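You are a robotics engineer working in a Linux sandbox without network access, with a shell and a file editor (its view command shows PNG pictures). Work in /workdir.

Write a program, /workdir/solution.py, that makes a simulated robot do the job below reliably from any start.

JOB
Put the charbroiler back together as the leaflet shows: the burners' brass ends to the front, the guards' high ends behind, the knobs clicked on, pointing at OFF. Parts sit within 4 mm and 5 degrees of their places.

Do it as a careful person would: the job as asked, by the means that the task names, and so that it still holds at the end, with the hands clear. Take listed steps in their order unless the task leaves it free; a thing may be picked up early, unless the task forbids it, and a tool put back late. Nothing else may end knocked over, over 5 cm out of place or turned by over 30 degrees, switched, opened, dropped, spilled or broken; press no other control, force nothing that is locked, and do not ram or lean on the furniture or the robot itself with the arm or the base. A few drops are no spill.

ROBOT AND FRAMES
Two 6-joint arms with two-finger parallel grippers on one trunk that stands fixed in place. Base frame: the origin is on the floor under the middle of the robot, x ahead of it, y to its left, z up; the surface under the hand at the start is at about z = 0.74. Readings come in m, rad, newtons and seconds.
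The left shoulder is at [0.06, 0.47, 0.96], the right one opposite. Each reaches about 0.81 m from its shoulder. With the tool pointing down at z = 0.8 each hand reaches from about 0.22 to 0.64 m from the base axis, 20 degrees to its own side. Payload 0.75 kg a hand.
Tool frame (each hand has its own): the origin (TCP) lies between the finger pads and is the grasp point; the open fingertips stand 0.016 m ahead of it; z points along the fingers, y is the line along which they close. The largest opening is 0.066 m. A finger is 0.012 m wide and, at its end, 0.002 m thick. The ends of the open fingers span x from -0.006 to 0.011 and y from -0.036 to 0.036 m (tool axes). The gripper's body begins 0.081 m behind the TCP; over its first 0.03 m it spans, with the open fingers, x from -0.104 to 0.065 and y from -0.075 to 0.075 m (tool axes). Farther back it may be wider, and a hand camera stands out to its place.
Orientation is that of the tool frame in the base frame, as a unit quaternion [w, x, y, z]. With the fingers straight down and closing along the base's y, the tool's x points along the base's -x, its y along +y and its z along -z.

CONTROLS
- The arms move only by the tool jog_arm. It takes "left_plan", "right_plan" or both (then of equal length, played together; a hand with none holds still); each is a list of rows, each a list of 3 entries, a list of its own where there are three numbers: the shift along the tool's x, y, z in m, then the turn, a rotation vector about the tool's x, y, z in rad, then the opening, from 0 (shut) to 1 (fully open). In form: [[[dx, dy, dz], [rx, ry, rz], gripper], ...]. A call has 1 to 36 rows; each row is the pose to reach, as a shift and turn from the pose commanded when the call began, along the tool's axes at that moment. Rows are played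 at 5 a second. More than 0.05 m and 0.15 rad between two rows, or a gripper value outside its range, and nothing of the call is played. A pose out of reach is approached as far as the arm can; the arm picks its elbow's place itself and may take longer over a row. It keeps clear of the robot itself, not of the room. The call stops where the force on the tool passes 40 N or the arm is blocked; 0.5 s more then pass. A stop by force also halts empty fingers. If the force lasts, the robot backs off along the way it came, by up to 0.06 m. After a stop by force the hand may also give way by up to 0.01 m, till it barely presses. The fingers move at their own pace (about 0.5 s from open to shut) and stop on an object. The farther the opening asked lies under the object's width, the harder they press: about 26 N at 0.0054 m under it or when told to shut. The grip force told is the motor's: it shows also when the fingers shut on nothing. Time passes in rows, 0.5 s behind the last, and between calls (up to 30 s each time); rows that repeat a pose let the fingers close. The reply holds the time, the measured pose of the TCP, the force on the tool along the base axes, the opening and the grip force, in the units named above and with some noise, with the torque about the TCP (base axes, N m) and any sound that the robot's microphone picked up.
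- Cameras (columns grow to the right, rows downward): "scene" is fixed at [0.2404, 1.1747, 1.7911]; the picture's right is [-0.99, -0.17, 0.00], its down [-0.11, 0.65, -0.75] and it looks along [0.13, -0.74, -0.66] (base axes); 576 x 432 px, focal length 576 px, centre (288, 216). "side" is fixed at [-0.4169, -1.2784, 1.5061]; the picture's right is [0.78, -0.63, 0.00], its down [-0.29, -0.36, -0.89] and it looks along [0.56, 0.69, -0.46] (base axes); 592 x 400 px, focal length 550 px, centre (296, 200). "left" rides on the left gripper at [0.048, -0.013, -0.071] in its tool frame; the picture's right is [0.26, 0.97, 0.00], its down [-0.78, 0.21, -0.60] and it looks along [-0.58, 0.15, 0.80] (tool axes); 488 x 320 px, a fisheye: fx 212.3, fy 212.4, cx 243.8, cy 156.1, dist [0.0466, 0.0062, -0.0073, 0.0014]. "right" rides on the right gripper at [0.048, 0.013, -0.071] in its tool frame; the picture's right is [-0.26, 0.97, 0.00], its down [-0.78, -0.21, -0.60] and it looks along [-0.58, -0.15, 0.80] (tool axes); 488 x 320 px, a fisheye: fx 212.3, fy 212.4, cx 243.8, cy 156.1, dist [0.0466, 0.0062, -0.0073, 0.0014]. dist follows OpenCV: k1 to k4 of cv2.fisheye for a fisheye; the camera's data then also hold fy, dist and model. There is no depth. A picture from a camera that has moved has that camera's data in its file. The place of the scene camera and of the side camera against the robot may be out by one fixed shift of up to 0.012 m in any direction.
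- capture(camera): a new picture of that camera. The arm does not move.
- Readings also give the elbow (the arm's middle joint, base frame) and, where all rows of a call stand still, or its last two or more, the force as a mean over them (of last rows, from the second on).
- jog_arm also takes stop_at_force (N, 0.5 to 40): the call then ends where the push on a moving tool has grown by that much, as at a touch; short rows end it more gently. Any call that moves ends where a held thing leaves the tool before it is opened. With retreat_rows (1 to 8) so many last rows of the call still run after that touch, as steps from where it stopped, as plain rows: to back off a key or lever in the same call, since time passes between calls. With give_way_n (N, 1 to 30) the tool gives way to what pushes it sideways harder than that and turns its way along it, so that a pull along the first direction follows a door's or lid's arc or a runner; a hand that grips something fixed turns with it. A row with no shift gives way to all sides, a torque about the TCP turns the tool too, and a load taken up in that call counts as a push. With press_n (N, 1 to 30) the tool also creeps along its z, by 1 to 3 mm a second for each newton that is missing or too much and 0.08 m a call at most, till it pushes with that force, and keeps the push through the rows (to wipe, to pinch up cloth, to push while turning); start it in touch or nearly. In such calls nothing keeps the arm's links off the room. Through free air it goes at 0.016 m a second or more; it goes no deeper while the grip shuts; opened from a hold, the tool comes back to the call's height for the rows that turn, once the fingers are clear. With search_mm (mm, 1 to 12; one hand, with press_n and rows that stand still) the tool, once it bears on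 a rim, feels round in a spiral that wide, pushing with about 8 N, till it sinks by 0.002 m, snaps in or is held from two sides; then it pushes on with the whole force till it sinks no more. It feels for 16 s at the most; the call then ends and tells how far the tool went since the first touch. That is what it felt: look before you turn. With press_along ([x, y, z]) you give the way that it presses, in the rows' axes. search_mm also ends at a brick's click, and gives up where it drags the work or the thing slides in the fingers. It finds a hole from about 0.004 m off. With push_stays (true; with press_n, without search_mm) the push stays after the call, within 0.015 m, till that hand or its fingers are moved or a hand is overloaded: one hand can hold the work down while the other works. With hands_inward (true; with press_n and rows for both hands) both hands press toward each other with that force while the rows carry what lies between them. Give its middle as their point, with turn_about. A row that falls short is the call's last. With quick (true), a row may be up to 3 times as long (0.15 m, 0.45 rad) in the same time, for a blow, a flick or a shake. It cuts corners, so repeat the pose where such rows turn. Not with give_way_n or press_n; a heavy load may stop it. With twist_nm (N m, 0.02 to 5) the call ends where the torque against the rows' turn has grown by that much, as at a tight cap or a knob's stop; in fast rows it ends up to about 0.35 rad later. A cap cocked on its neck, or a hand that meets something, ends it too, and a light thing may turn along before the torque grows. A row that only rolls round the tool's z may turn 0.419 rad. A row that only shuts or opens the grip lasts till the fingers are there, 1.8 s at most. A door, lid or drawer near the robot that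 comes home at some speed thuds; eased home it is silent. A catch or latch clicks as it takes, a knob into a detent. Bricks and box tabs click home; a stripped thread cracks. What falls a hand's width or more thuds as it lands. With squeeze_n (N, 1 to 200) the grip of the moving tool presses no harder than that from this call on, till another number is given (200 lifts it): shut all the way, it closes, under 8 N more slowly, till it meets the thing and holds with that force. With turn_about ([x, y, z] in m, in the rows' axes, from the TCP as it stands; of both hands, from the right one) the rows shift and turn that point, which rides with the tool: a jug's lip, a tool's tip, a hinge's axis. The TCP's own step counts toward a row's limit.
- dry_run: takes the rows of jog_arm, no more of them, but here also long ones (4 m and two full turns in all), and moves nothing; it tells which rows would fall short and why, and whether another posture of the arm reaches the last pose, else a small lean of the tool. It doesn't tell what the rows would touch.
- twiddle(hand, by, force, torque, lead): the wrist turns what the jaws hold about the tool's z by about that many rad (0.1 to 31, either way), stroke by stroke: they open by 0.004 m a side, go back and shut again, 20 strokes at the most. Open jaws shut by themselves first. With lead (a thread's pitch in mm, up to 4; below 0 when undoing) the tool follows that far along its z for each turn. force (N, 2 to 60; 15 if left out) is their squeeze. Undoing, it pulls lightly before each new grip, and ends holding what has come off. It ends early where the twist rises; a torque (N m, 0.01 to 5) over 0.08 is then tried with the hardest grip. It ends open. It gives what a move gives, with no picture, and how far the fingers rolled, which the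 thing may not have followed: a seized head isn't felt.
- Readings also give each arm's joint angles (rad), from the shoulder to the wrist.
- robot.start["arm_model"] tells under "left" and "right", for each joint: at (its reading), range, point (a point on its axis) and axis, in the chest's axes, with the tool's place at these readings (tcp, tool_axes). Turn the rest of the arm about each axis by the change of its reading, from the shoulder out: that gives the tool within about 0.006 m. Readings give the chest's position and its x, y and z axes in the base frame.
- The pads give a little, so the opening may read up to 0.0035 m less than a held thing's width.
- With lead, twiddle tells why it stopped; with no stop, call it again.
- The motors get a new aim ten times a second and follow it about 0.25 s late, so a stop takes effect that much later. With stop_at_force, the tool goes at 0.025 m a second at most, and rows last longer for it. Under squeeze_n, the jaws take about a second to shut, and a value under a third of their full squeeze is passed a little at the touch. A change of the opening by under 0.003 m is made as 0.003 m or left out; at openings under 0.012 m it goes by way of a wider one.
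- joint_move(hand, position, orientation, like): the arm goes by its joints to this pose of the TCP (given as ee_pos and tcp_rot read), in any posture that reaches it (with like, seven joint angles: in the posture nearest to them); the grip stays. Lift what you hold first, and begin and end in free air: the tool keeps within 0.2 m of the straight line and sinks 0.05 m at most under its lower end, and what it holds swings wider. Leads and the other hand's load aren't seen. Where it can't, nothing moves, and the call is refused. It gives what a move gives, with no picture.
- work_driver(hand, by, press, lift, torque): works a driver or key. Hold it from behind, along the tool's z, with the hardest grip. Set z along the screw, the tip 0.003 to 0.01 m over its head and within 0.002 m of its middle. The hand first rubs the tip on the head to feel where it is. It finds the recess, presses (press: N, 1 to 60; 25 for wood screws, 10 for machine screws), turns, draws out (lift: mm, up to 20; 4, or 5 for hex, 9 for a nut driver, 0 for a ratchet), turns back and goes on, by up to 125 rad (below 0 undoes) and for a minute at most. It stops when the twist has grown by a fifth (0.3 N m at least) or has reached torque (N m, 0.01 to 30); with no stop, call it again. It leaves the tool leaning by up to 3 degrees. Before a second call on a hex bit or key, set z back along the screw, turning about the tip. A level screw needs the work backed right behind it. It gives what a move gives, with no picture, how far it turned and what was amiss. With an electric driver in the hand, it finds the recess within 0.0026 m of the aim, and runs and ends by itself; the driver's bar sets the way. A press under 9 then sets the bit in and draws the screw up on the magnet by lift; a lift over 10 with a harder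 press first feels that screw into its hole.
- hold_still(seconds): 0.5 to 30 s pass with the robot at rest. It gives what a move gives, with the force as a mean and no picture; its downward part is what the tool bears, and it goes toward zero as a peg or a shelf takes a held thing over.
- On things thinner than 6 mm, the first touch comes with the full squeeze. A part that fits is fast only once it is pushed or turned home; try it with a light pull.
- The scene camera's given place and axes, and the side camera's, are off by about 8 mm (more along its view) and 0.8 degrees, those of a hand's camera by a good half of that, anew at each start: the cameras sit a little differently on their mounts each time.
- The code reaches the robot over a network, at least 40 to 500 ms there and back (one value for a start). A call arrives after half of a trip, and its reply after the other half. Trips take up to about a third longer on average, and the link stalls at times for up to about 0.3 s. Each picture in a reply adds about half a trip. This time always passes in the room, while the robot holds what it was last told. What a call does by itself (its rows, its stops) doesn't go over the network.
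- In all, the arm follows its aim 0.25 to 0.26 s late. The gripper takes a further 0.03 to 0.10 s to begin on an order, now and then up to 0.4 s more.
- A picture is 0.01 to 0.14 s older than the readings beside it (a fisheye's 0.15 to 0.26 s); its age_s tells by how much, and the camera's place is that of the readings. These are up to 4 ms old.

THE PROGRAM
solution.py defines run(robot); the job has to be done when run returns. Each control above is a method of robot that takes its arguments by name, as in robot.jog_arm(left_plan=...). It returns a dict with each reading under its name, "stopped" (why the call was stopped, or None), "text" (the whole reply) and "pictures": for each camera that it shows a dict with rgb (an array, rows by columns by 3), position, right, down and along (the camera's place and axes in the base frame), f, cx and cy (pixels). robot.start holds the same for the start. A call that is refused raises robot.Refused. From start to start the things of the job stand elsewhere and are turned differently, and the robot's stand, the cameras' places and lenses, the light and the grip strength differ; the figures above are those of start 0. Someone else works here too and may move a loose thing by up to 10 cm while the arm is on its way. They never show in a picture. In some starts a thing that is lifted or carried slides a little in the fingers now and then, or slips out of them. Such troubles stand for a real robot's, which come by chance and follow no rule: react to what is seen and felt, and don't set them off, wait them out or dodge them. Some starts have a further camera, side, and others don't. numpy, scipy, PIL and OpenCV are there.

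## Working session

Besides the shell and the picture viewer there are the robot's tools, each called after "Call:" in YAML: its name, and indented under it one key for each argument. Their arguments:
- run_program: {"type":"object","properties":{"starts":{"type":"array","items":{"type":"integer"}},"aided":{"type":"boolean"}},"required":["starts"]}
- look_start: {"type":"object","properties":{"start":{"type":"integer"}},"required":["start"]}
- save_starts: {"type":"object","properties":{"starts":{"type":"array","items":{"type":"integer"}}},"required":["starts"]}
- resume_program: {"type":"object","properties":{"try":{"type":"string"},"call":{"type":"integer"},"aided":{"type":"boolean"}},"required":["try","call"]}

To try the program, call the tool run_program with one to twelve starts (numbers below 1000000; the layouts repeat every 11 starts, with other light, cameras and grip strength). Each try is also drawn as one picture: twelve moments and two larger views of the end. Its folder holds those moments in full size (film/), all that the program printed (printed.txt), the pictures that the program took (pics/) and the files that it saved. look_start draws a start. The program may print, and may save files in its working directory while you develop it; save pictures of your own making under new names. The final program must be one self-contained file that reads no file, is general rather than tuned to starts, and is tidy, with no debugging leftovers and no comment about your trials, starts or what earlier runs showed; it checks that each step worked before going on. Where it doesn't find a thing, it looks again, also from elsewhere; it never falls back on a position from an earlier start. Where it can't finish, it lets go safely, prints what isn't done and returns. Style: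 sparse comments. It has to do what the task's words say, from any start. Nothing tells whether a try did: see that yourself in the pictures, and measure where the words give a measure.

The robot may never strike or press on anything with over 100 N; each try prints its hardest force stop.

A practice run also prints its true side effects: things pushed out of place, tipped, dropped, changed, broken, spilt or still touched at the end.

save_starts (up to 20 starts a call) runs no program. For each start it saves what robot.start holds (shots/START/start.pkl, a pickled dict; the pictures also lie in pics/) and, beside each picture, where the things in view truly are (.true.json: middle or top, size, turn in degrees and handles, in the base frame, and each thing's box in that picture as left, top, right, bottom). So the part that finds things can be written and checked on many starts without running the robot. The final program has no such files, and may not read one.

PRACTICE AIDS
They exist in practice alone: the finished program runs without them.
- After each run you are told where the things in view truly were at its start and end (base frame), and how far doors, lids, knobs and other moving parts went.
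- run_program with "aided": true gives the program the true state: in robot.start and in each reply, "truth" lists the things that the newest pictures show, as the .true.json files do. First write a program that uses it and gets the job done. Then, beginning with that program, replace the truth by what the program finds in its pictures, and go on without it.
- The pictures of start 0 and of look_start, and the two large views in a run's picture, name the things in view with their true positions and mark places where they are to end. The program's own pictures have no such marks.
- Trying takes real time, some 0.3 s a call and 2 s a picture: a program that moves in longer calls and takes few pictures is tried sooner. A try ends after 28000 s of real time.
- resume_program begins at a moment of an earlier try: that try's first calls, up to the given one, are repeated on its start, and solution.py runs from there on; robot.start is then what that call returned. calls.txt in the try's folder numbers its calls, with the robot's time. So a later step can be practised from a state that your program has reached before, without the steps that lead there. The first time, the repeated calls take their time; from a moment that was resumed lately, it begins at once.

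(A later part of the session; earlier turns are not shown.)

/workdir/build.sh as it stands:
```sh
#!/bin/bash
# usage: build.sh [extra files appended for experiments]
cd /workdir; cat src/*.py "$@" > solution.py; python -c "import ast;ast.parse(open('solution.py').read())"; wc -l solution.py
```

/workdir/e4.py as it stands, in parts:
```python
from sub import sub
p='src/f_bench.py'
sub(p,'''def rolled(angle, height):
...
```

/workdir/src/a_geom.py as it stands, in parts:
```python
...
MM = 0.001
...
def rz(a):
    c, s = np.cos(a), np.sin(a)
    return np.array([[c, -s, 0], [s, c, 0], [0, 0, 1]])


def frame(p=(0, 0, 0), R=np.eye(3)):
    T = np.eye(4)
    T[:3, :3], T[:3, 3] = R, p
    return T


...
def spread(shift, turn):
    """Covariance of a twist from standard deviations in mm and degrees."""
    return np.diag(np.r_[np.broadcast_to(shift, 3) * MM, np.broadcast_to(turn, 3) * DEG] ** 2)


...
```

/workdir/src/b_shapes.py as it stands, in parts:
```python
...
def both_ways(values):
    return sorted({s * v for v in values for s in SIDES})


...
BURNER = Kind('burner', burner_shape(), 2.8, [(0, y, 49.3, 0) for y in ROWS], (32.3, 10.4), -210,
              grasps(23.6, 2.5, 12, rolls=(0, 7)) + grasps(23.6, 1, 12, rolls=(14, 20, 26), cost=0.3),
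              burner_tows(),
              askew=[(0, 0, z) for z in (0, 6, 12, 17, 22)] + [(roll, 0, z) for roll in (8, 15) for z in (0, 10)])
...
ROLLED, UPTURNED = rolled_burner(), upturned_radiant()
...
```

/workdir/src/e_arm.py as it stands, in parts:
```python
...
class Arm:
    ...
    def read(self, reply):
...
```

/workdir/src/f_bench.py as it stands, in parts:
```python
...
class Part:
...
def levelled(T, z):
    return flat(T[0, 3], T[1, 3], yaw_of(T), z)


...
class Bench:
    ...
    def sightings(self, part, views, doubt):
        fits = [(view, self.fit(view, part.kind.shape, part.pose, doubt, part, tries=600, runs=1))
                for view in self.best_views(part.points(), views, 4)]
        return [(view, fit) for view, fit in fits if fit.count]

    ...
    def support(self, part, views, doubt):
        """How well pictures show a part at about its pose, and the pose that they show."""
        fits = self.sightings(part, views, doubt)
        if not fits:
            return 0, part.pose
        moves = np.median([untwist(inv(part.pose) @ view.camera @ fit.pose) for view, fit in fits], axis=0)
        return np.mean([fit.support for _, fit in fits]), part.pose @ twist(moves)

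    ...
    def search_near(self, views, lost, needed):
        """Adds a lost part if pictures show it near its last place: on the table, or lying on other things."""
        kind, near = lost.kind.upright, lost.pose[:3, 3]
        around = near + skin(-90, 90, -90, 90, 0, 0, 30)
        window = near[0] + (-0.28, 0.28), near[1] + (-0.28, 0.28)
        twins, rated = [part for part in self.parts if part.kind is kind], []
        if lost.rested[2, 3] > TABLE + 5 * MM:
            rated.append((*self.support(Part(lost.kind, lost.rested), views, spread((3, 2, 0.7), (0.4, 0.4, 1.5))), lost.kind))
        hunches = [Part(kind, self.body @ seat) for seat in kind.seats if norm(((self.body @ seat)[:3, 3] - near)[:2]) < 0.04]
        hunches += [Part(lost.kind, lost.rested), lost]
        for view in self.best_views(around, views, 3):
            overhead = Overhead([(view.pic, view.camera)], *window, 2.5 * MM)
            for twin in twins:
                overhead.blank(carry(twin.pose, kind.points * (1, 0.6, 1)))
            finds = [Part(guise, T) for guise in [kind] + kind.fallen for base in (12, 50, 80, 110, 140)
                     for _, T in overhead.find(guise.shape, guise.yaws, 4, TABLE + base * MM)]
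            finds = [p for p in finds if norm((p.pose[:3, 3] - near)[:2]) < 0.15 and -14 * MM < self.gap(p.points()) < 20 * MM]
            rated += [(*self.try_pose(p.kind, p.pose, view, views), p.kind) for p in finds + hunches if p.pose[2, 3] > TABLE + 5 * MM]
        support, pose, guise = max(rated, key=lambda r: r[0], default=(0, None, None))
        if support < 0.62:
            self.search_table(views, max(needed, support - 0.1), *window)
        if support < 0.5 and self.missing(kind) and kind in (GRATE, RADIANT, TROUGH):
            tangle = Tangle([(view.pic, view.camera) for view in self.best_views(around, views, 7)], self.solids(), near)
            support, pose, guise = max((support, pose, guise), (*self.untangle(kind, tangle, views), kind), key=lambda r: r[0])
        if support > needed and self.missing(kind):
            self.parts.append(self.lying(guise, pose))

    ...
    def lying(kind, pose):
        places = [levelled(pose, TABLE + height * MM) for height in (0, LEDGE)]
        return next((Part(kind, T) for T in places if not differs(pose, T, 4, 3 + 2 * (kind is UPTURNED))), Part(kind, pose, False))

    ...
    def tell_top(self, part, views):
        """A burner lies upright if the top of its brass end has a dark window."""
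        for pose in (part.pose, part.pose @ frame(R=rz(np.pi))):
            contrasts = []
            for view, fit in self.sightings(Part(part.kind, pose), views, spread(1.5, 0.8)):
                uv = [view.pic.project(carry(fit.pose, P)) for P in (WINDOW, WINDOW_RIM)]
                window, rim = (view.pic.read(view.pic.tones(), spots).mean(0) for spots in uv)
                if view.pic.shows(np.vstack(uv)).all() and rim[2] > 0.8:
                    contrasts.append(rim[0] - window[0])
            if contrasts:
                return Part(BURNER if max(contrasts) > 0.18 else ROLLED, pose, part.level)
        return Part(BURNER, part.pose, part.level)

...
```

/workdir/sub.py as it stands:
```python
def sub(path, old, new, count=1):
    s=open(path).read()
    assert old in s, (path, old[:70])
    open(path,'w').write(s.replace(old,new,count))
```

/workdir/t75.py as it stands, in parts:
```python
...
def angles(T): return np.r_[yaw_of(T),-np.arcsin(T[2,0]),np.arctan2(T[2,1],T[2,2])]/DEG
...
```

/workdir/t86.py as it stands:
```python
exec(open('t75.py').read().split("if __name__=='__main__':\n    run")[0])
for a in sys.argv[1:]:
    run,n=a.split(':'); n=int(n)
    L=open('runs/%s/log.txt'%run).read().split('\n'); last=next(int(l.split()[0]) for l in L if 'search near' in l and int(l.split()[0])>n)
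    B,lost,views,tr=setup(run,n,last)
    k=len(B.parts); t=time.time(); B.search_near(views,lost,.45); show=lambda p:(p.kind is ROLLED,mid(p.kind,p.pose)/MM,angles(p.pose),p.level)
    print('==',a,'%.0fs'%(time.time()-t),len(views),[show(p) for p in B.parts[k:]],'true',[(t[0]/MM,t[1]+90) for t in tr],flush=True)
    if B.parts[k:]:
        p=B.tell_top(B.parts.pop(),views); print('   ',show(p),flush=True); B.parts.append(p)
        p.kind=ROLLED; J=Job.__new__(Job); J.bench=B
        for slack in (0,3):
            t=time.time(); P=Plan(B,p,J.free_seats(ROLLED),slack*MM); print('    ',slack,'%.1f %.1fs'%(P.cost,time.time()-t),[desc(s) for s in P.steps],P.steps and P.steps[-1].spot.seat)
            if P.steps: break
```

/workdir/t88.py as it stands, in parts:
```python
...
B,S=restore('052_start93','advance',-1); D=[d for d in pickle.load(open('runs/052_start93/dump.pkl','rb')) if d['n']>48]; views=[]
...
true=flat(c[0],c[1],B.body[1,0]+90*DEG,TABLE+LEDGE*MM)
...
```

```bash
cd /workdir && python3 - <<'E'
from sub import sub
sub('src/f_bench.py','''        for pose in (part.pose, part.pose @ frame(R=rz(np.pi))):
            contrasts = []
            for view, fit in self.sightings(Part(part.kind, pose), views, spread(1.5, 0.8)):
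''','''        guesses = [part.pose @ frame((x * MM, 0, 0), rz(a)) for x in both_ways((0, 11, 22)) for a in (0, np.pi)]
        rated = [self.support(Part(ROLLED, T), views, spread((4, 1.5, 1.5), 0.8)) for T in guesses]
        for _, pose in sorted(rated, key=lambda r: -r[0]):
            pose, contrasts = levelled(pose, part.pose[2, 3]) if part.level else pose, []
            for view, fit in self.sightings(Part(ROLLED, pose), views, spread(1.5, 0.8)):
''')
sub('src/f_bench.py','''            rated.append((*self.support(Part(lost.kind, lost.rested), views, spread((3, 2, 0.7), (0.4, 0.4, 1.5))), lost.kind))
''','''            rated += [(*self.support(Part(guise, lost.rested), views, spread((3, 2, 0.7), (0.4, 0.4, 1.5))), guise)
                      for guise in [lost.kind] + [ROLLED] * (kind is BURNER)]
''')
E
cat >> t88.py <<'E'
E
cat > t89.py <<'E'
exec(open('t88.py').read().split("if __name__=='__main__':\n  ims")[0])
B.parts.append(lost); B.parts=[p for p in B.parts if not(p.kind is ROLLED)]
show=lambda p:(p.kind is ROLLED,p.pose[:3,3]/MM,angles(p.pose),p.level)
for x in (0,-22,22,12):
  for a in (0,np.pi):
    t=time.time(); print(x,show(B.tell_top(Part(ROLLED,true@frame((x*MM,0,0),rz(a))),views)),'%.1f'%(time.time()-t))
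lost=Part(BURNER,true@frame((.003,.002,0))); k=len(B.parts); B.search_near(views,lost,.45); print([show(p) for p in B.parts[k:]])
E
(OMP_NUM_THREADS=1 timeout 200 python3 t89.py > /tmp/o1 2>&1 &) ; sed -i 's/^        p.kind=ROLLED; J=/        continue\n        p.kind=ROLLED; J=/' t86.py; OMP_NUM_THREADS=1 timeout 200 python3 t86.py 048_start93:191 035_start59:192 044_start84:125 042_start75:86 044_start86:122; cat /tmp/o1
```

```text
== 048_start93:191 43s 5 [(True, array([196.7, 310.8, 751.8]), array([96.7, -0. ,  0. ]), True)] true [(array([196.9, 311.4, 752. ]), -88.0)]
    (True, array([196.5, 310.9, 751.8]), array([96.7, -0. ,  0. ]), True)
== 035_start59:192 44s 5 [(True, array([445.9, 293.3, 751.8]), array([93.6, -0. ,  0. ]), True)] true [(array([444.6, 292.7, 752. ]), 93.0)]
    (False, array([446.2, 293.2, 752. ]), array([93.6, -0. ,  0. ]), True)
== 044_start84:125 40s 7 [(True, array([374.9, -81.1, 831.3]), array([95.4, -0. ,  0. ]), True)] true [(array([374.8, -82.6, 832. ]), 95.0)]
    (False, array([375. , -80.7, 831.5]), array([95.4, -0. ,  0. ]), True)
== 042_start75:86 39s 5 [(True, array([245.1, 313.4, 751.8]), array([104.,  -0.,   0.]), True)] true [(array([246.1, 312.4, 752. ]), 104.0), (array([522.7, -52.1, 815. ]), -8.0)]
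    (False, array([245.3, 313.4, 752. ]), array([104.,  -0.,   0.]), True)
False [338.  394.5 740. ] [93.9 -0.   0. ] 7
{'name': 'tube burner', 'centre': [0.311, -0.018, 0.832], 'size': [0.024, 0.2, 0.024], 'yaw': 180.0, 'tilt': 180, 'foot_top_z': [0.82, 0.844]} [ 0.3 -0.   0.8]
0 (True, array([311.4, -17.6, 819.5]), array([90., -0.,  0.]), True) 2.0
0 (True, array([311.4, -17.6, 819.5]), array([90., -0.,  0.]), True) 1.9
-22 (True, array([311.4, -17.6, 819.5]), array([90., -0.,  0.]), True) 1.9
-22 (True, array([311.4, -17.6, 819.5]), array([90., -0.,  0.]), True) 1.9
22 (True, array([312. , -16.9, 819.5]), array([90., -0.,  0.]), True) 1.7
22 (True, array([312. , -16.9, 819.5]), array([90., -0.,  0.]), True) 1.5
12 (True, array([311.5, -17.1, 819.5]), array([89.9, -0. ,  0. ]), True) 1.3
12 (True, array([311.5, -17.1, 819.5]), array([89.9, -0. ,  0. ]), True) 1.2
[(True, array([312.1, -16.3, 819.6]), array([90.2, -1.7, -2.7]), False)]
```

```bash
cd /workdir && python3 - <<'E'
from sub import sub
sub('src/f_bench.py','3 + 2 * (kind is UPTURNED))','3 + 2 * (kind is not kind.upright))')
E
cp -r src src_bak053; ./build.sh dev/dbg.py; (OMP_NUM_THREADS=1 timeout 50 python3 t18.py 3 2>&1 | tail -5)
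```

```text
2721 solution.py
3 bu6R bu3 bu6 bu5R bu2 ra2 ra4R ra1 <120T7> ra3 gr3 gr6R gr4 gr1 grinf <130T0> gr5R gr2 <60B10> <60S41> grinf <60T12> grinf <210T0> gr2 gu1 gu4R gu1 tr1 kn0 kn0 kn3R kn0 | route 98 18s max 1.2 plan 16s max 2.7
```

Call:
run_program:
  starts: [110,111,112,113,114,115,116,117,118,119,120,121]
  aided: true

```text
start 110: the program ran to its end; ended at 2017 s after 921 calls; force stops 0; side effects: none; picture: runs/053_start110/film.png
truly, at the start (base frame, m): tube burner middle [0.237, 0.181, 0.752], turned -20.0 degrees; flame radiant middle [0.477, 0.206, 0.753], turned -3.0 degrees; tube burner middle [0.328, 0.224, 0.752], turned -9.0 degrees; flame radiant middle [0.56, 0.234, 0.753], turned 1.0 degrees; tube burner middle [0.406, 0.188, 0.752], turned 3.0 degrees; flame radiant middle [0.652, 0.233, 0.753], turned -169.0 degrees; cast iron grate middle [0.282, -0.463, 0.752], turned 10.0 degrees; cast iron grate middle [0.38, -0.46, 0.752], turned 0.0 degrees; cast iron grate middle [0.472, -0.457, 0.752], turned -2.0 degrees; cast iron grate middle [0.615, -0.457, 0.752], turned 2.0 degrees; cast iron grate middle [0.743, -0.365, 0.752], turned -160.0 degrees; splash guard middle [0.389, 0.393, 0.781], turned -93.0 degrees; splash guard middle [0.561, 0.514, 0.781], turned 57.0 degrees; grease trough middle [0.542, -0.752, 0.76], turned 164.0 degrees; gas knob middle [0.332, -0.68, 0.755], turned -136.0 degrees; gas knob middle [0.392, -0.64, 0.755], turned -90.0 degrees
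truly, at the end (base frame, m): tube burner middle [0.52, -0.121, 0.802], turned -90.0 degrees; flame radiant middle [0.521, -0.219, 0.835], turned -90.0 degrees; tube burner middle [0.519, -0.02, 0.802], turned -90.0 degrees; flame radiant middle [0.52, -0.021, 0.835], turned 90.0 degrees; tube burner middle [0.519, -0.22, 0.802], turned -90.0 degrees; flame radiant middle [0.52, -0.119, 0.835], turned -90.0 degrees; cast iron grate middle [0.52, -0.241, 0.868], turned 90.0 degrees; cast iron grate middle [0.521, 0.002, 0.868], turned -90.0 degrees; cast iron grate middle [0.521, -0.18, 0.868], turned 90.0 degrees; cast iron grate middle [0.52, -0.059, 0.868], turned 90.0 degrees; cast iron grate middle [0.521, -0.119, 0.868], turned -90.0 degrees; splash guard middle [0.521, 0.039, 0.927], turned -90.0 degrees; splash guard middle [0.521, -0.279, 0.927], turned -90.0 degrees; grease trough middle [0.353, -0.122, 0.82], turned -90.0 degrees; gas knob middle [0.288, -0.12, 0.836], turned -90.0 degrees; gas knob middle [0.288, -0.22, 0.836], turned -90.0 degrees
a grate is not where it was seen
all parts are in place
seated 335213 calls 921 sim 2017 cpu 301

start 111: the program ran to its end; ended at 1755 s after 894 calls; force stops 0; side effects: none; picture: runs/053_start111/film.png
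truly, at the start (base frame, m): tube burner middle [0.245, 0.263, 0.752], turned 27.0 degrees; flame radiant middle [0.474, 0.268, 0.753], turned -2.0 degrees; tube burner middle [0.343, 0.282, 0.752], turned -4.0 degrees; flame radiant middle [0.598, 0.252, 0.753], turned -4.0 degrees; tube burner middle [0.412, 0.251, 0.752], turned -1.0 degrees; flame radiant middle [0.678, 0.281, 0.753], turned 0.0 degrees; cast iron grate middle [0.263, -0.386, 0.752], turned 16.0 degrees; cast iron grate middle [0.374, -0.42, 0.752], turned -1.0 degrees; cast iron grate middle [0.467, -0.388, 0.752], turned 8.0 degrees; cast iron grate middle [0.573, -0.45, 0.752], turned 4.0 degrees; cast iron grate middle [0.698, -0.442, 0.752], turned 14.0 degrees; splash guard middle [0.441, 0.417, 0.781], turned -91.0 degrees; splash guard middle [0.367, 0.533, 0.781], turned -92.0 degrees; grease trough middle [0.625, -0.686, 0.76], turned -145.0 degrees; gas knob middle [0.267, -0.552, 0.755], turned -175.0 degrees; gas knob middle [0.35, -0.628, 0.755], turned -92.0 degrees
truly, at the end (base frame, m): tube burner middle [0.52, -0.071, 0.802], turned -90.0 degrees; flame radiant middle [0.52, -0.169, 0.835], turned -90.0 degrees; tube burner middle [0.52, 0.03, 0.802], turned -91.0 degrees; flame radiant middle [0.519, 0.03, 0.835], turned 90.0 degrees; tube burner middle [0.52, -0.169, 0.802], turned -90.0 degrees; flame radiant middle [0.521, -0.071, 0.835], turned -90.0 degrees; cast iron grate middle [0.521, -0.191, 0.868], turned 90.0 degrees; cast iron grate middle [0.521, 0.051, 0.868], turned 90.0 degrees; cast iron grate middle [0.52, -0.131, 0.868], turned 90.0 degrees; cast iron grate middle [0.521, -0.009, 0.868], turned 90.0 degrees; cast iron grate middle [0.52, -0.071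, 0.868], turned 90.0 degrees; splash guard middle [0.521, -0.229, 0.927], turned -90.0 degrees; splash guard middle [0.522, 0.089, 0.927], turned -90.0 degrees; grease trough middle [0.354, -0.071, 0.82], turned -91.0 degrees; gas knob middle [0.288, 0.03, 0.836], turned -90.0 degrees; gas knob middle [0.288, -0.17, 0.836], turned -90.0 degrees
the right arm fell short
a radiant is not where it was seen
all parts are in place
seated 335213 calls 894 sim 1755 cpu 337

start 112: the program ran to its end; ended at 668 s after 247 calls; force stops 0; side effects: none; picture: runs/053_start112/film.png
truly, at the start (base frame, m): tube burner middle [0.272, 0.256, 0.752], turned 3.0 degrees; flame radiant middle [0.53, 0.305, 0.753], turned 0.0 degrees; tube burner middle [0.367, 0.326, 0.752], turned 20.0 degrees; flame radiant middle [0.615, 0.333, 0.753], turned 5.0 degrees; tube burner middle [0.46, 0.319, 0.752], turned 3.0 degrees; flame radiant middle [0.692, 0.31, 0.753], turned 0.0 degrees; cast iron grate middle [0.331, -0.361, 0.752], turned 2.0 degrees; cast iron grate middle [0.431, -0.348, 0.752], turned -5.0 degrees; cast iron grate middle [0.529, -0.345, 0.752], turned 1.0 degrees; cast iron grate middle [0.628, -0.352, 0.752], turned -5.0 degrees; cast iron grate middle [0.762, -0.427, 0.752], turned 26.0 degrees; splash guard middle [0.467, 0.497, 0.781], turned -85.0 degrees; splash guard middle [0.473, 0.629, 0.781], turned 111.0 degrees; grease trough middle [0.663, -0.637, 0.76], turned -1.0 degrees; gas knob middle [0.323, -0.551, 0.755], turned -104.0 degrees; gas knob middle [0.457, -0.526, 0.755], turned -109.0 degrees
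truly, at the end (base frame, m): tube burner middle [0.569, 0.08, 0.807], turned -90.0 degrees; flame radiant middle [0.53, 0.305, 0.753], turned 0.0 degrees; tube burner middle [0.569, -0.119, 0.802], turned -90.0 degrees; flame radiant middle [0.615, 0.333, 0.753], turned 5.0 degrees; tube burner middle [0.46, 0.319, 0.752], turned 3.0 degrees; flame radiant middle [0.692, 0.31, 0.753], turned 0.0 degrees; cast iron grate middle [0.331, -0.361, 0.752], turned 2.0 degrees; cast iron grate middle [0.431, -0.348, 0.752], turned -5.0 degrees; cast iron grate middle [0.529, -0.345, 0.752], turned 1.0 degrees; cast iron grate middle [0.628, -0.352, 0.752], turned -5.0 degrees; cast iron grate middle [0.762, -0.427, 0.752], turned 26.0 degrees; splash guard middle [0.467, 0.497, 0.781], turned -85.0 degrees; splash guard middle [0.473, 0.629, 0.781], turned 111.0 degrees; grease trough middle [0.663, -0.637, 0.76], turned -1.0 degrees; gas knob middle [0.323, -0.551, 0.755], turned -104.0 degrees; gas knob middle [0.457, -0.526, 0.755], turned -109.0 degrees
a burner has swung in the fingers
a burner is not where it was set down
no burner can be taken
not done: burners, radiants, grates, guards, troughs, knobs
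seated 100000 calls 247 sim 668 cpu 338

start 113: the program ran to its end; ended at 2089 s after 985 calls; force stops 0; side effects: none; picture: runs/053_start113/film.png
truly, at the start (base frame, m): tube burner middle [0.25, 0.279, 0.752], turned 4.0 degrees; flame radiant middle [0.479, 0.31, 0.753], turned -4.0 degrees; tube burner middle [0.338, 0.29, 0.752], turned 7.0 degrees; flame radiant middle [0.562, 0.313, 0.753], turned 3.0 degrees; tube burner middle [0.4, 0.328, 0.752], turned -5.0 degrees; flame radiant middle [0.7, 0.314, 0.753], turned -170.0 degrees; cast iron grate middle [0.245, -0.357, 0.752], turned 9.0 degrees; cast iron grate middle [0.381, -0.367, 0.752], turned 5.0 degrees; cast iron grate middle [0.475, -0.338, 0.752], turned 1.0 degrees; cast iron grate middle [0.586, -0.339, 0.752], turned -2.0 degrees; cast iron grate middle [0.75, -0.237, 0.752], turned -178.0 degrees; splash guard middle [0.456, 0.465, 0.781], turned -92.0 degrees; splash guard middle [0.404, 0.566, 0.781], turned -107.0 degrees; grease trough middle [0.67, -0.588, 0.76], turned -28.0 degrees; gas knob middle [0.287, -0.523, 0.755], turned 56.0 degrees; gas knob middle [0.362, -0.54, 0.755], turned -63.0 degrees
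truly, at the end (base frame, m): tube burner middle [0.519, -0.119, 0.802], turned -90.0 degrees; flame radiant middle [0.52, -0.12, 0.835], turned -90.0 degrees; tube burner middle [0.52, -0.02, 0.802], turned -90.0 degrees; flame radiant middle [0.52, -0.019, 0.835], turned -90.0 degrees; cast iron grate middle [0.521, -0.141, 0.868], turned 90.0 degrees; cast iron grate middle [0.521, 0.101, 0.868], turned 90.0 degrees; cast iron grate middle [0.521, -0.08, 0.868], turned 90.0 degrees; cast iron grate middle [0.52, 0.04, 0.868], turned 90.0 degrees; cast iron grate middle [0.52, -0.02, 0.868], turned 90.0 degrees; splash guard middle [0.521, 0.139, 0.927], turned -90.0 degrees; splash guard middle [0.521, -0.179, 0.927], turned -90.0 degrees; grease trough middle [0.354, -0.019, 0.82], turned 90.0 degrees; gas knob middle [0.288, 0.08, 0.836], turned -90.0 degrees; gas knob middle [0.288, -0.12, 0.836], turned -91.0 degrees; gas knob middle [0.288, -0.02, 0.836], turned -90.0 degrees
a burner is not where it was seen
the right arm was stopped
the right arm was stopped
the right arm was stopped
the right arm was stopped
the right arm was stopped
the right arm was stopped
the right arm was stopped
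all parts are in place
seated 335213 calls 985 sim 2089 cpu 360

start 114: the program ran to its end; ended at 2025 s after 992 calls; force stops 0; side effects: none; picture: runs/053_start114/film.png
truly, at the start (base frame, m): tube burner middle [0.266, 0.234, 0.752], turned -9.0 degrees; flame radiant middle [0.516, 0.248, 0.753], turned -2.0 degrees; tube burner middle [0.35, 0.264, 0.752], turned -10.0 degrees; flame radiant middle [0.609, 0.263, 0.753], turned -2.0 degrees; tube burner middle [0.435, 0.287, 0.752], turned 6.0 degrees; flame radiant middle [0.684, 0.277, 0.753], turned 3.0 degrees; cast iron grate middle [0.319, -0.398, 0.752], turned -14.0 degrees; cast iron grate middle [0.436, -0.408, 0.752], turned -5.0 degrees; cast iron grate middle [0.525, -0.411, 0.752], turned 0.0 degrees; cast iron grate middle [0.607, -0.384, 0.752], turned -3.0 degrees; cast iron grate middle [0.771, -0.473, 0.752], turned 153.0 degrees; splash guard middle [0.516, 0.425, 0.781], turned -93.0 degrees; splash guard middle [0.523, 0.554, 0.781], turned -98.0 degrees; grease trough middle [0.442, -0.672, 0.76], turned -166.0 degrees; gas knob middle [0.325, -0.561, 0.755], turned -91.0 degrees; gas knob middle [0.412, -0.587, 0.755], turned 176.0 degrees
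truly, at the end (base frame, m): tube burner middle [0.569, -0.07, 0.802], turned -90.0 degrees; flame radiant middle [0.57, -0.169, 0.835], turned -90.0 degrees; tube burner middle [0.57, -0.17, 0.802], turned -90.0 degrees; flame radiant middle [0.57, 0.03, 0.835], turned 90.0 degrees; tube burner middle [0.569, 0.029, 0.802], turned -90.0 degrees; flame radiant middle [0.57, -0.071, 0.835], turned -90.0 degrees; cast iron grate middle [0.571, -0.191, 0.868], turned 90.0 degrees; cast iron grate middle [0.57, -0.009, 0.868], turned -90.0 degrees; cast iron grate middle [0.571, 0.05, 0.868], turned 90.0 degrees; cast iron grate middle [0.571, -0.131, 0.868], turned -90.0 degrees; cast iron grate middle [0.57, -0.07, 0.868], turned 90.0 degrees; splash guard middle [0.571, -0.229, 0.927], turned -90.0 degrees; splash guard middle [0.572, 0.089, 0.927], turned -90.0 degrees; grease trough middle [0.403, -0.072, 0.82], turned -90.0 degrees; gas knob middle [0.338, -0.17, 0.836], turned -89.0 degrees; gas knob middle [0.338, 0.03, 0.836], turned -91.0 degrees
a burner slipped out of the fingers
a grate slipped out of the fingers
the right arm was stopped
all parts are in place
seated 335213 calls 992 sim 2025 cpu 360

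start 115: the program ran to its end; ended at 1782 s after 900 calls; force stops 0; side effects: none; picture: runs/053_start115/film.png
truly, at the start (base frame, m): tube burner middle [0.264, 0.413, 0.752], turned 11.0 degrees; flame radiant middle [0.47, 0.36, 0.753], turned 0.0 degrees; tube burner middle [0.337, 0.391, 0.752], turned -1.0 degrees; flame radiant middle [0.563, 0.355, 0.753], turned -1.0 degrees; tube burner middle [0.39, 0.333, 0.752], turned 7.0 degrees; flame radiant middle [0.658, 0.344, 0.753], turned -2.0 degrees; cast iron grate middle [0.258, -0.324, 0.752], turned -14.0 degrees; cast iron grate middle [0.378, -0.315, 0.752], turned 4.0 degrees; cast iron grate middle [0.474, -0.302, 0.752], turned -1.0 degrees; cast iron grate middle [0.555, -0.303, 0.752], turned 3.0 degrees; cast iron grate middle [0.697, -0.304, 0.752], turned 21.0 degrees; splash guard middle [0.457, 0.551, 0.781], turned -103.0 degrees; splash guard middle [0.439, 0.67, 0.781], turned -100.0 degrees; grease trough middle [0.698, -0.546, 0.76], turned 89.0 degrees; gas knob middle [0.334, -0.548, 0.755], turned -69.0 degrees; gas knob middle [0.397, -0.505, 0.755], turned -80.0 degrees
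truly, at the end (base frame, m): tube burner middle [0.519, 0.13, 0.802], turned -90.0 degrees; flame radiant middle [0.52, 0.129, 0.835], turned -90.0 degrees; tube burner middle [0.521, 0.03, 0.802], turned -90.0 degrees; flame radiant middle [0.519, -0.069, 0.835], turned -90.0 degrees; tube burner middle [0.519, -0.069, 0.802], turned -90.0 degrees; flame radiant middle [0.52, 0.031, 0.835], turned 90.0 degrees; cast iron grate middle [0.521, -0.089, 0.868], turned 90.0 degrees; cast iron grate middle [0.521, 0.152, 0.868], turned 90.0 degrees; cast iron grate middle [0.521, -0.029, 0.868], turned -90.0 degrees; cast iron grate middle [0.521, 0.091, 0.868], turned 90.0 degrees; cast iron grate middle [0.519, 0.03, 0.868], turned 90.0 degrees; splash guard middle [0.521, 0.189, 0.927], turned -90.0 degrees; splash guard middle [0.52, -0.129, 0.927], turned -90.0 degrees; grease trough middle [0.356, 0.031, 0.82], turned 90.0 degrees; gas knob middle [0.288, 0.03, 0.836], turned -90.0 degrees; gas knob middle [0.288, -0.07, 0.836], turned -90.0 degrees
all parts are in place
seated 335213 calls 900 sim 1782 cpu 276

start 116: the program ran to its end; ended at 1820 s after 900 calls; force stops 0; side effects: none; picture: runs/053_start116/film.png
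truly, at the start (base frame, m): tube burner middle [0.263, 0.283, 0.752], turned 171.0 degrees; flame radiant middle [0.473, 0.283, 0.753], turned -1.0 degrees; tube burner middle [0.342, 0.322, 0.752], turned -2.0 degrees; flame radiant middle [0.548, 0.3, 0.753], turned -2.0 degrees; tube burner middle [0.405, 0.297, 0.752], turned 6.0 degrees; flame radiant middle [0.652, 0.382, 0.753], turned 12.0 degrees; cast iron grate middle [0.236, -0.345, 0.752], turned -1.0 degrees; cast iron grate middle [0.36, -0.356, 0.752], turned 8.0 degrees; cast iron grate middle [0.472, -0.344, 0.752], turned -7.0 degrees; cast iron grate middle [0.699, -0.322, 0.752], turned 93.0 degrees; cast iron grate middle [0.697, -0.423, 0.752], turned 97.0 degrees; splash guard middle [0.418, 0.48, 0.781], turned -93.0 degrees; splash guard middle [0.426, 0.543, 0.781], turned -89.0 degrees; grease trough middle [0.609, -0.603, 0.76], turned -15.0 degrees; gas knob middle [0.244, -0.509, 0.755], turned -144.0 degrees; gas knob middle [0.381, -0.572, 0.755], turned 119.0 degrees
truly, at the end (base frame, m): tube burner middle [0.52, -0.021, 0.802], turned -90.0 degrees; flame radiant middle [0.521, 0.079, 0.835], turned -90.0 degrees; tube burner middle [0.521, 0.08, 0.802], turned -90.0 degrees; flame radiant middle [0.52, -0.119, 0.835], turned -90.0 degrees; tube burner middle [0.519, -0.119, 0.802], turned -90.0 degrees; flame radiant middle [0.52, -0.019, 0.835], turned 90.0 degrees; cast iron grate middle [0.521, -0.141, 0.868], turned 90.0 degrees; cast iron grate middle [0.521, 0.1, 0.868], turned 90.0 degrees; cast iron grate middle [0.52, -0.08, 0.868], turned 90.0 degrees; cast iron grate middle [0.521, -0.02, 0.868], turned 90.0 degrees; cast iron grate middle [0.52, 0.04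, 0.868], turned -90.0 degrees; splash guard middle [0.521, 0.139, 0.927], turned -90.0 degrees; splash guard middle [0.521, -0.179, 0.927], turned -90.0 degrees; grease trough middle [0.354, -0.022, 0.82], turned 90.0 degrees; gas knob middle [0.288, 0.08, 0.836], turned -90.0 degrees; gas knob middle [0.288, -0.02, 0.836], turned -93.0 degrees
all parts are in place
seated 335213 calls 900 sim 1820 cpu 264

start 117: the program ran to its end; ended at 2182 s after 1002 calls; force stops 0; side effects: none; picture: runs/053_start117/film.png
truly, at the start (base frame, m): tube burner middle [0.243, 0.202, 0.752], turned -1.0 degrees; flame radiant middle [0.525, 0.209, 0.753], turned 3.0 degrees; tube burner middle [0.397, 0.243, 0.752], turned 0.0 degrees; flame radiant middle [0.611, 0.183, 0.753], turned 5.0 degrees; tube burner middle [0.448, 0.224, 0.752], turned -5.0 degrees; flame radiant middle [0.702, 0.22, 0.753], turned -1.0 degrees; cast iron grate middle [0.33, -0.451, 0.752], turned 11.0 degrees; cast iron grate middle [0.432, -0.432, 0.752], turned 2.0 degrees; cast iron grate middle [0.514, -0.468, 0.752], turned -2.0 degrees; cast iron grate middle [0.62, -0.445, 0.752], turned -4.0 degrees; cast iron grate middle [0.769, -0.457, 0.752], turned -9.0 degrees; splash guard middle [0.568, 0.373, 0.781], turned -84.0 degrees; splash guard middle [0.467, 0.457, 0.781], turned -85.0 degrees; grease trough middle [0.588, -0.708, 0.76], turned -94.0 degrees; gas knob middle [0.283, -0.617, 0.755], turned 109.0 degrees; gas knob middle [0.423, -0.627, 0.755], turned -123.0 degrees
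truly, at the end (base frame, m): tube burner middle [0.571, -0.12, 0.802], turned -90.0 degrees; flame radiant middle [0.571, -0.219, 0.835], turned -90.0 degrees; tube burner middle [0.571, -0.221, 0.802], turned -90.0 degrees; flame radiant middle [0.57, -0.021, 0.835], turned -90.0 degrees; tube burner middle [0.569, -0.02, 0.802], turned -90.0 degrees; flame radiant middle [0.571, -0.121, 0.835], turned -90.0 degrees; cast iron grate middle [0.571, -0.241, 0.868], turned 90.0 degrees; cast iron grate middle [0.571, 0.002, 0.868], turned -90.0 degrees; cast iron grate middle [0.571, -0.18, 0.868], turned -90.0 degrees; cast iron grate middle [0.571, -0.059, 0.868], turned -90.0 degrees; cast iron grate middle [0.571, -0.121, 0.868], turned -90.0 degrees; splash guard middle [0.571, 0.039, 0.927], turned -90.0 degrees; splash guard middle [0.571, -0.279, 0.927], turned -90.0 degrees; grease trough middle [0.403, -0.12, 0.82], turned -90.0 degrees; gas knob middle [0.338, -0.02, 0.836], turned -91.0 degrees; gas knob middle [0.338, -0.12, 0.836], turned -90.0 degrees
a guard is not where it was seen
a guard caught on its wall
all parts are in place
seated 335213 calls 1002 sim 2182 cpu 311

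start 118: the program ran to its end; ended at 3047 s after 1356 calls; force stops 0; side effects: none; picture: runs/053_start118/film.png
truly, at the start (base frame, m): tube burner middle [0.307, 0.322, 0.752], turned 2.0 degrees; flame radiant middle [0.522, 0.364, 0.753], turned -5.0 degrees; tube burner middle [0.387, 0.345, 0.752], turned -4.0 degrees; flame radiant middle [0.604, 0.335, 0.753], turned 3.0 degrees; tube burner middle [0.449, 0.371, 0.752], turned 3.0 degrees; flame radiant middle [0.699, 0.343, 0.753], turned 6.0 degrees; cast iron grate middle [0.281, -0.293, 0.752], turned 164.0 degrees; cast iron grate middle [0.414, -0.3, 0.752], turned -3.0 degrees; cast iron grate middle [0.511, -0.307, 0.752], turned -5.0 degrees; cast iron grate middle [0.641, -0.29, 0.752], turned -164.0 degrees; cast iron grate middle [0.769, -0.313, 0.752], turned 9.0 degrees; splash guard middle [0.528, 0.517, 0.781], turned -90.0 degrees; splash guard middle [0.544, 0.64, 0.781], turned -130.0 degrees; grease trough middle [0.654, -0.486, 0.76], turned 176.0 degrees; gas knob middle [0.364, -0.475, 0.755], turned -72.0 degrees; gas knob middle [0.494, -0.549, 0.755], turned -112.0 degrees
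truly, at the end (base frame, m): tube burner middle [0.57, -0.069, 0.802], turned -90.0 degrees; flame radiant middle [0.571, -0.07, 0.835], turned -90.0 degrees; tube burner middle [0.571, 0.13, 0.802], turned -90.0 degrees; flame radiant middle [0.569, 0.129, 0.835], turned 90.0 degrees; tube burner middle [0.569, 0.031, 0.802], turned -90.0 degrees; flame radiant middle [0.569, 0.029, 0.835], turned 90.0 degrees; cast iron grate middle [0.571, -0.09, 0.868], turned -90.0 degrees; cast iron grate middle [0.57, 0.151, 0.868], turned 90.0 degrees; cast iron grate middle [0.57, -0.031, 0.868], turned -90.0 degrees; cast iron grate middle [0.571, 0.09, 0.868], turned -90.0 degrees; cast iron grate middle [0.571, 0.028, 0.868], turned 90.0 degrees; splash guard middle [0.571, 0.189, 0.927], turned -90.0 degrees; splash guard middle [0.571, -0.129, 0.927], turned -90.0 degrees; grease trough middle [0.406, 0.03, 0.82], turned -90.0 degrees; gas knob middle [0.338, -0.07, 0.836], turned -90.0 degrees; gas knob middle [0.338, 0.03, 0.836], turned -90.0 degrees
a radiant is not where it was seen
a radiant is not where it was seen
the right arm was stopped
a grate is not where it was seen
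a guard caught on its wall
all parts are in place
seated 335213 calls 1356 sim 3046 cpu 799

start 119: the program ran to its end; ended at 1700 s after 844 calls; force stops 0; side effects: none; picture: runs/053_start119/film.png
truly, at the start (base frame, m): tube burner middle [0.259, 0.4, 0.752], turned 13.0 degrees; flame radiant middle [0.48, 0.339, 0.753], turned -1.0 degrees; tube burner middle [0.335, 0.333, 0.752], turned 2.0 degrees; flame radiant middle [0.556, 0.37, 0.753], turned -3.0 degrees; tube burner middle [0.4, 0.347, 0.752], turned -2.0 degrees; flame radiant middle [0.671, 0.358, 0.753], turned -3.0 degrees; cast iron grate middle [0.274, -0.329, 0.752], turned 1.0 degrees; cast iron grate middle [0.365, -0.306, 0.752], turned -5.0 degrees; cast iron grate middle [0.466, -0.286, 0.752], turned 4.0 degrees; cast iron grate middle [0.56, -0.31, 0.752], turned 0.0 degrees; cast iron grate middle [0.752, -0.357, 0.752], turned -88.0 degrees; splash guard middle [0.471, 0.527, 0.781], turned -91.0 degrees; splash guard middle [0.556, 0.594, 0.781], turned -81.0 degrees; grease trough middle [0.671, -0.553, 0.76], turned -131.0 degrees; gas knob middle [0.293, -0.532, 0.755], turned -43.0 degrees; gas knob middle [0.361, -0.515, 0.755], turned -108.0 degrees
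truly, at the end (base frame, m): tube burner middle [0.519, 0.129, 0.802], turned -90.0 degrees; flame radiant middle [0.519, 0.128, 0.835], turned -90.0 degrees; tube burner middle [0.52, -0.071, 0.802], turned -90.0 degrees; flame radiant middle [0.521, -0.07, 0.835], turned -90.0 degrees; tube burner middle [0.519, 0.031, 0.802], turned -90.0 degrees; flame radiant middle [0.52, 0.03, 0.835], turned 90.0 degrees; cast iron grate middle [0.521, -0.091, 0.868], turned 90.0 degrees; cast iron grate middle [0.521, 0.15, 0.868], turned -90.0 degrees; cast iron grate middle [0.521, -0.03, 0.868], turned -90.0 degrees; cast iron grate middle [0.521, 0.089, 0.868], turned 90.0 degrees; cast iron grate middle [0.52, 0.029, 0.868], turned 90.0 degrees; splash guard middle [0.522, 0.189, 0.927], turned -90.0 degrees; splash guard middle [0.521, -0.129, 0.927], turned -90.0 degrees; grease trough middle [0.355, 0.03, 0.82], turned -91.0 degrees; gas knob middle [0.288, 0.03, 0.836], turned -90.0 degrees; gas knob middle [0.288, 0.13, 0.836], turned -90.0 degrees
all parts are in place
seated 335213 calls 844 sim 1700 cpu 257

start 120: the program ran to its end; ended at 1764 s after 902 calls; force stops 0; side effects: none; picture: runs/053_start120/film.png
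truly, at the start (base frame, m): tube burner middle [0.253, 0.328, 0.752], turned 21.0 degrees; flame radiant middle [0.476, 0.312, 0.753], turned -5.0 degrees; tube burner middle [0.33, 0.31, 0.752], turned 0.0 degrees; flame radiant middle [0.565, 0.293, 0.753], turned 4.0 degrees; tube burner middle [0.395, 0.317, 0.752], turned 9.0 degrees; flame radiant middle [0.661, 0.279, 0.753], turned 1.0 degrees; cast iron grate middle [0.231, -0.341, 0.752], turned 10.0 degrees; cast iron grate middle [0.361, -0.356, 0.752], turned 8.0 degrees; cast iron grate middle [0.483, -0.349, 0.752], turned -2.0 degrees; cast iron grate middle [0.56, -0.36, 0.752], turned 0.0 degrees; cast iron grate middle [0.745, -0.377, 0.752], turned 53.0 degrees; splash guard middle [0.384, 0.483, 0.781], turned -92.0 degrees; splash guard middle [0.501, 0.576, 0.781], turned -92.0 degrees; grease trough middle [0.528, -0.652, 0.76], turned -165.0 degrees; gas knob middle [0.297, -0.572, 0.755], turned -158.0 degrees; gas knob middle [0.384, -0.552, 0.755], turned -92.0 degrees
truly, at the end (base frame, m): tube burner middle [0.52, -0.02, 0.802], turned -90.0 degrees; flame radiant middle [0.519, 0.08, 0.835], turned -90.0 degrees; tube burner middle [0.519, 0.08, 0.802], turned -90.0 degrees; flame radiant middle [0.52, -0.12, 0.835], turned -90.0 degrees; tube burner middle [0.519, -0.119, 0.802], turned -90.0 degrees; flame radiant middle [0.519, -0.02, 0.835], turned 90.0 degrees; cast iron grate middle [0.521, -0.14, 0.868], turned -90.0 degrees; cast iron grate middle [0.521, 0.101, 0.868], turned 90.0 degrees; cast iron grate middle [0.521, -0.081, 0.868], turned -90.0 degrees; cast iron grate middle [0.52, 0.043, 0.868], turned 90.0 degrees; cast iron grate middle [0.521, -0.018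, 0.868], turned 90.0 degrees; splash guard middle [0.519, 0.139, 0.927], turned -90.0 degrees; splash guard middle [0.521, -0.179, 0.927], turned -90.0 degrees; grease trough middle [0.353, -0.022, 0.82], turned -90.0 degrees; gas knob middle [0.288, -0.02, 0.836], turned -90.0 degrees; gas knob middle [0.288, -0.12, 0.836], turned -89.0 degrees
a burner is not where it was seen
the right arm was stopped
all parts are in place
seated 335213 calls 902 sim 1764 cpu 320

start 121: the program ran to its end; ended at 1920 s after 899 calls; force stops 0; side effects: none; picture: runs/053_start121/film.png
truly, at the start (base frame, m): tube burner middle [0.237, 0.181, 0.752], turned -20.0 degrees; flame radiant middle [0.477, 0.206, 0.753], turned -3.0 degrees; tube burner middle [0.328, 0.224, 0.752], turned -9.0 degrees; flame radiant middle [0.56, 0.234, 0.753], turned 1.0 degrees; tube burner middle [0.406, 0.188, 0.752], turned 3.0 degrees; flame radiant middle [0.652, 0.234, 0.753], turned -169.0 degrees; cast iron grate middle [0.282, -0.463, 0.752], turned 10.0 degrees; cast iron grate middle [0.38, -0.46, 0.752], turned 0.0 degrees; cast iron grate middle [0.472, -0.457, 0.752], turned -2.0 degrees; cast iron grate middle [0.615, -0.456, 0.752], turned 2.0 degrees; cast iron grate middle [0.743, -0.365, 0.752], turned -160.0 degrees; splash guard middle [0.389, 0.393, 0.781], turned -93.0 degrees; splash guard middle [0.561, 0.514, 0.781], turned 57.0 degrees; grease trough middle [0.542, -0.752, 0.76], turned 164.0 degrees; gas knob middle [0.332, -0.68, 0.755], turned -136.0 degrees; gas knob middle [0.392, -0.64, 0.755], turned -90.0 degrees
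truly, at the end (base frame, m): flame radiant middle [0.521, -0.219, 0.835], turned -90.0 degrees; tube burner middle [0.52, -0.219, 0.802], turned -90.0 degrees; flame radiant middle [0.521, -0.021, 0.835], turned 90.0 degrees; tube burner middle [0.52, -0.02, 0.802], turned -90.0 degrees; flame radiant middle [0.52, -0.119, 0.835], turned -90.0 degrees; cast iron grate middle [0.521, -0.241, 0.868], turned 90.0 degrees; cast iron grate middle [0.521, 0.0, 0.868], turned -90.0 degrees; cast iron grate middle [0.521, -0.182, 0.868], turned 90.0 degrees; cast iron grate middle [0.519, -0.059, 0.868], turned 90.0 degrees; cast iron grate middle [0.521, -0.12, 0.868], turned -90.0 degrees; splash guard middle [0.52, 0.039, 0.927], turned -90.0 degrees; splash guard middle [0.521, -0.279, 0.927], turned -90.0 degrees; grease trough middle [0.354, -0.122, 0.82], turned -90.0 degrees; gas knob middle [0.288, -0.12, 0.836], turned -90.0 degrees; gas knob middle [0.288, -0.22, 0.836], turned -90.0 degrees; gas knob middle [0.288, -0.02, 0.836], turned -90.0 degrees
all parts are in place
seated 335213 calls 899 sim 1920 cpu 246
```

```bash
cd /workdir; grep -n "" runs/053_start112/log.txt | sed -n '/PLAN burner/,$p' | cut -d: -f2- | cut -c1-230 | awk '$1>=150' | grep -v "creep err" | head -90
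```

```text
 157 look body n241 s0.64 dtool [ 0.1  0.1  0.1 -0.   0.   0. ] | load s0.33/12 d[ 0.3  0.1 -0.3  3.9  8.7 -2.1] | x-2.5 y-2.3,0.6 z14.9,-15.7 true-mine [ 0.9 -0.1  0.3] yaw 1.2
 160 look body n240 s0.65 dtool [-0.   0.1 -0.  -0.  -0.   0. ] | load s0.34/3 d[-0.1 -0.1  0.4  1.5  0.2 -0.3] | x-1.6 y0.4,0.2 z13.6,-16.5 true-mine [ 1.  -0.5  0.4] yaw 1.0
 165 look body n234 s0.61 dtool [ 0.  -0.2 -0.   0.1  0.  -0. ] | load s0.36/3 d[-0.5  0.3  0.5  2.   0.3 -0.7] | x-0.9 y-0.2,-0.1 z36.3,7.2 true-mine [ 0.4 -0.5  0.2] yaw 1.0
 166 look body n230 s0.62 dtool [-0.  -0.  -0.1  0.  -0.   0. ] | load s0.38/3 d[-0.   0.1  0.   0.2  0.  -0.2] | x-0.9 y-0.3,0.0 z36.3,7.3 true-mine [-0.6 -0.5  1.1] yaw 0.9
 166 TROUBLE a burner has swung in the fingers
 167 PLAN burner [569.  72. 875.] cost inf 0.1s seat None 
 167 PLAN burner [569.  72. 875.] cost inf 0.1s seat None 
 167 PLAN burner [569.  72. 875.] cost inf 0.1s seat None 
 167 PLAN burner [569.  72. 875.] cost inf 0.1s seat None 
 171 look body n587 s0.60 dtool [-0.3  0.1  0.  -0.  -0.1  0. ]
 171 measure burner False n175 s0.19 d [0. 0. 0. 0. 0. 0.] true-mine [ -0.8   3.2 -25.3] yaw 0.2
 171 TROUBLE a burner is not where it was set down
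 175 look body n879 s0.55 dtool [ 0.1  0.1 -0.1 -0.1 -0.   0. ]
 177 look body n972 s0.55 dtool [-0.3  0.  -0.2  0.   0.   0. ]
 179 look body n1540 s0.44 dtool [-0. -0. -0. -0. -0.  0.]
 181 look body n1206 s0.48 dtool [ 0.4 -0.1 -0.8  0.1 -0.1 -0. ]
 183 look body n953 s0.41 dtool [-0.1 -0.1  0.3  0.   0.1 -0. ]
 187 look body n1455 s0.52 dtool [-0.1  0.1 -0.1 -0.  -0.1  0. ]
 189 look body n1495 s0.55 dtool [-0.1 -0.2 -0.1  0.  -0.   0. ]
 189 search 0 found; missing {'burner': 1} []
 189 search near []
 193 look body n743 s0.44 dtool [ 0.1  0.3 -0.  -0.2  0.   0. ]
 195 look body n426 s0.49 dtool [-0.4  0.2 -0.2 -0.  -0.1 -0.1]
 197 look body n257 s0.57 dtool [ 0.2 -0.3  0.1  0.1  0.1  0. ]
 199 look body n117 s0.52 dtool [-0.1  0.2 -0.  -0.1 -0.  -0. ]
 201 look body n26 s0.91 dtool [0. 0. 0. 0. 0. 0.]
 203 look body n49 s0.65 dtool [0. 0. 0. 0. 0. 0.]
 205 look body n136 s0.66 dtool [-0.3 -0.  -0.1  0.  -0.1 -0.1]
 207 look body n150 s0.66 dtool [-0.2  0.2  0.1 -0.1 -0.  -0.1]
 209 look body n0 s0.00 dtool [0. 0. 0. 0. 0. 0.]
 211 look body n219 s0.73 dtool [-0.1 -0.3 -0.1  0.  -0.   0.1]
 213 look body n0 s0.00 dtool [0. 0. 0. 0. 0. 0.]
 215 look body n487 s0.51 dtool [ 0.  -0.1  0.1  0.1 -0.1  0. ]
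 217 look body n300 s0.64 dtool [ 0.  -0.4 -0.2  0.1 -0.   0. ]
 220 look body n1195 s0.50 dtool [ 0.2 -0.   0.   0.   0.   0. ]
 222 look body n804 s0.55 dtool [-0.   0.1 -0.  -0.1 -0.1 -0.1]
 224 look body n609 s0.64 dtool [-0.2  0.  -0.1 -0.  -0.1  0. ]
 226 look body n425 s0.55 dtool [ 0.  -0.   0.1  0.   0.  -0. ]
 228 look body n192 s0.64 dtool [ 0.4 -0.4  0.3  0.1  0.1  0. ]
 230 look body n79 s0.78 dtool [0. 0. 0. 0. 0. 0.]
 232 look body n131 s0.65 dtool [-0.2 -0.1 -0.1  0.  -0.1  0.1]
 234 look body n218 s0.59 dtool [-0.3 -0.1 -0.1 -0.  -0.1  0.1]
 236 look body n220 s0.62 dtool [ 0.1 -0.   0.1  0.   0.  -0. ]
 238 look body n70 s0.59 dtool [0. 0. 0. 0. 0. 0.]
 240 look body n573 s0.64 dtool [-0.3  0.2  0.  -0.  -0.1  0. ]
 242 look body n0 s0.00 dtool [0. 0. 0. 0. 0. 0.]
 244 look body n432 s0.54 dtool [-0.   0.1  0.1 -0.  -0.   0. ]
 246 look body n521 s0.68 dtool [-0.1 -0.6  0.4  0.1  0.   0. ]
 246 search 0 found; missing {'burner': 1} []
 246 search near [('burner0', array([567.,  71., 801.]), False, 'true-mine [  2.7 -11.8  -4.5] yaw 0.2')]
 246 PLAN burner [567.  71. 801.] cost inf 8.2s seat None 
 246 PLAN burner [567.  71. 801.] cost inf 8.9s seat None 
 246 PLAN burner [567.  71. 801.] cost inf 13.5s seat None 
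 247 END sim 668 s cpu 338 s
```

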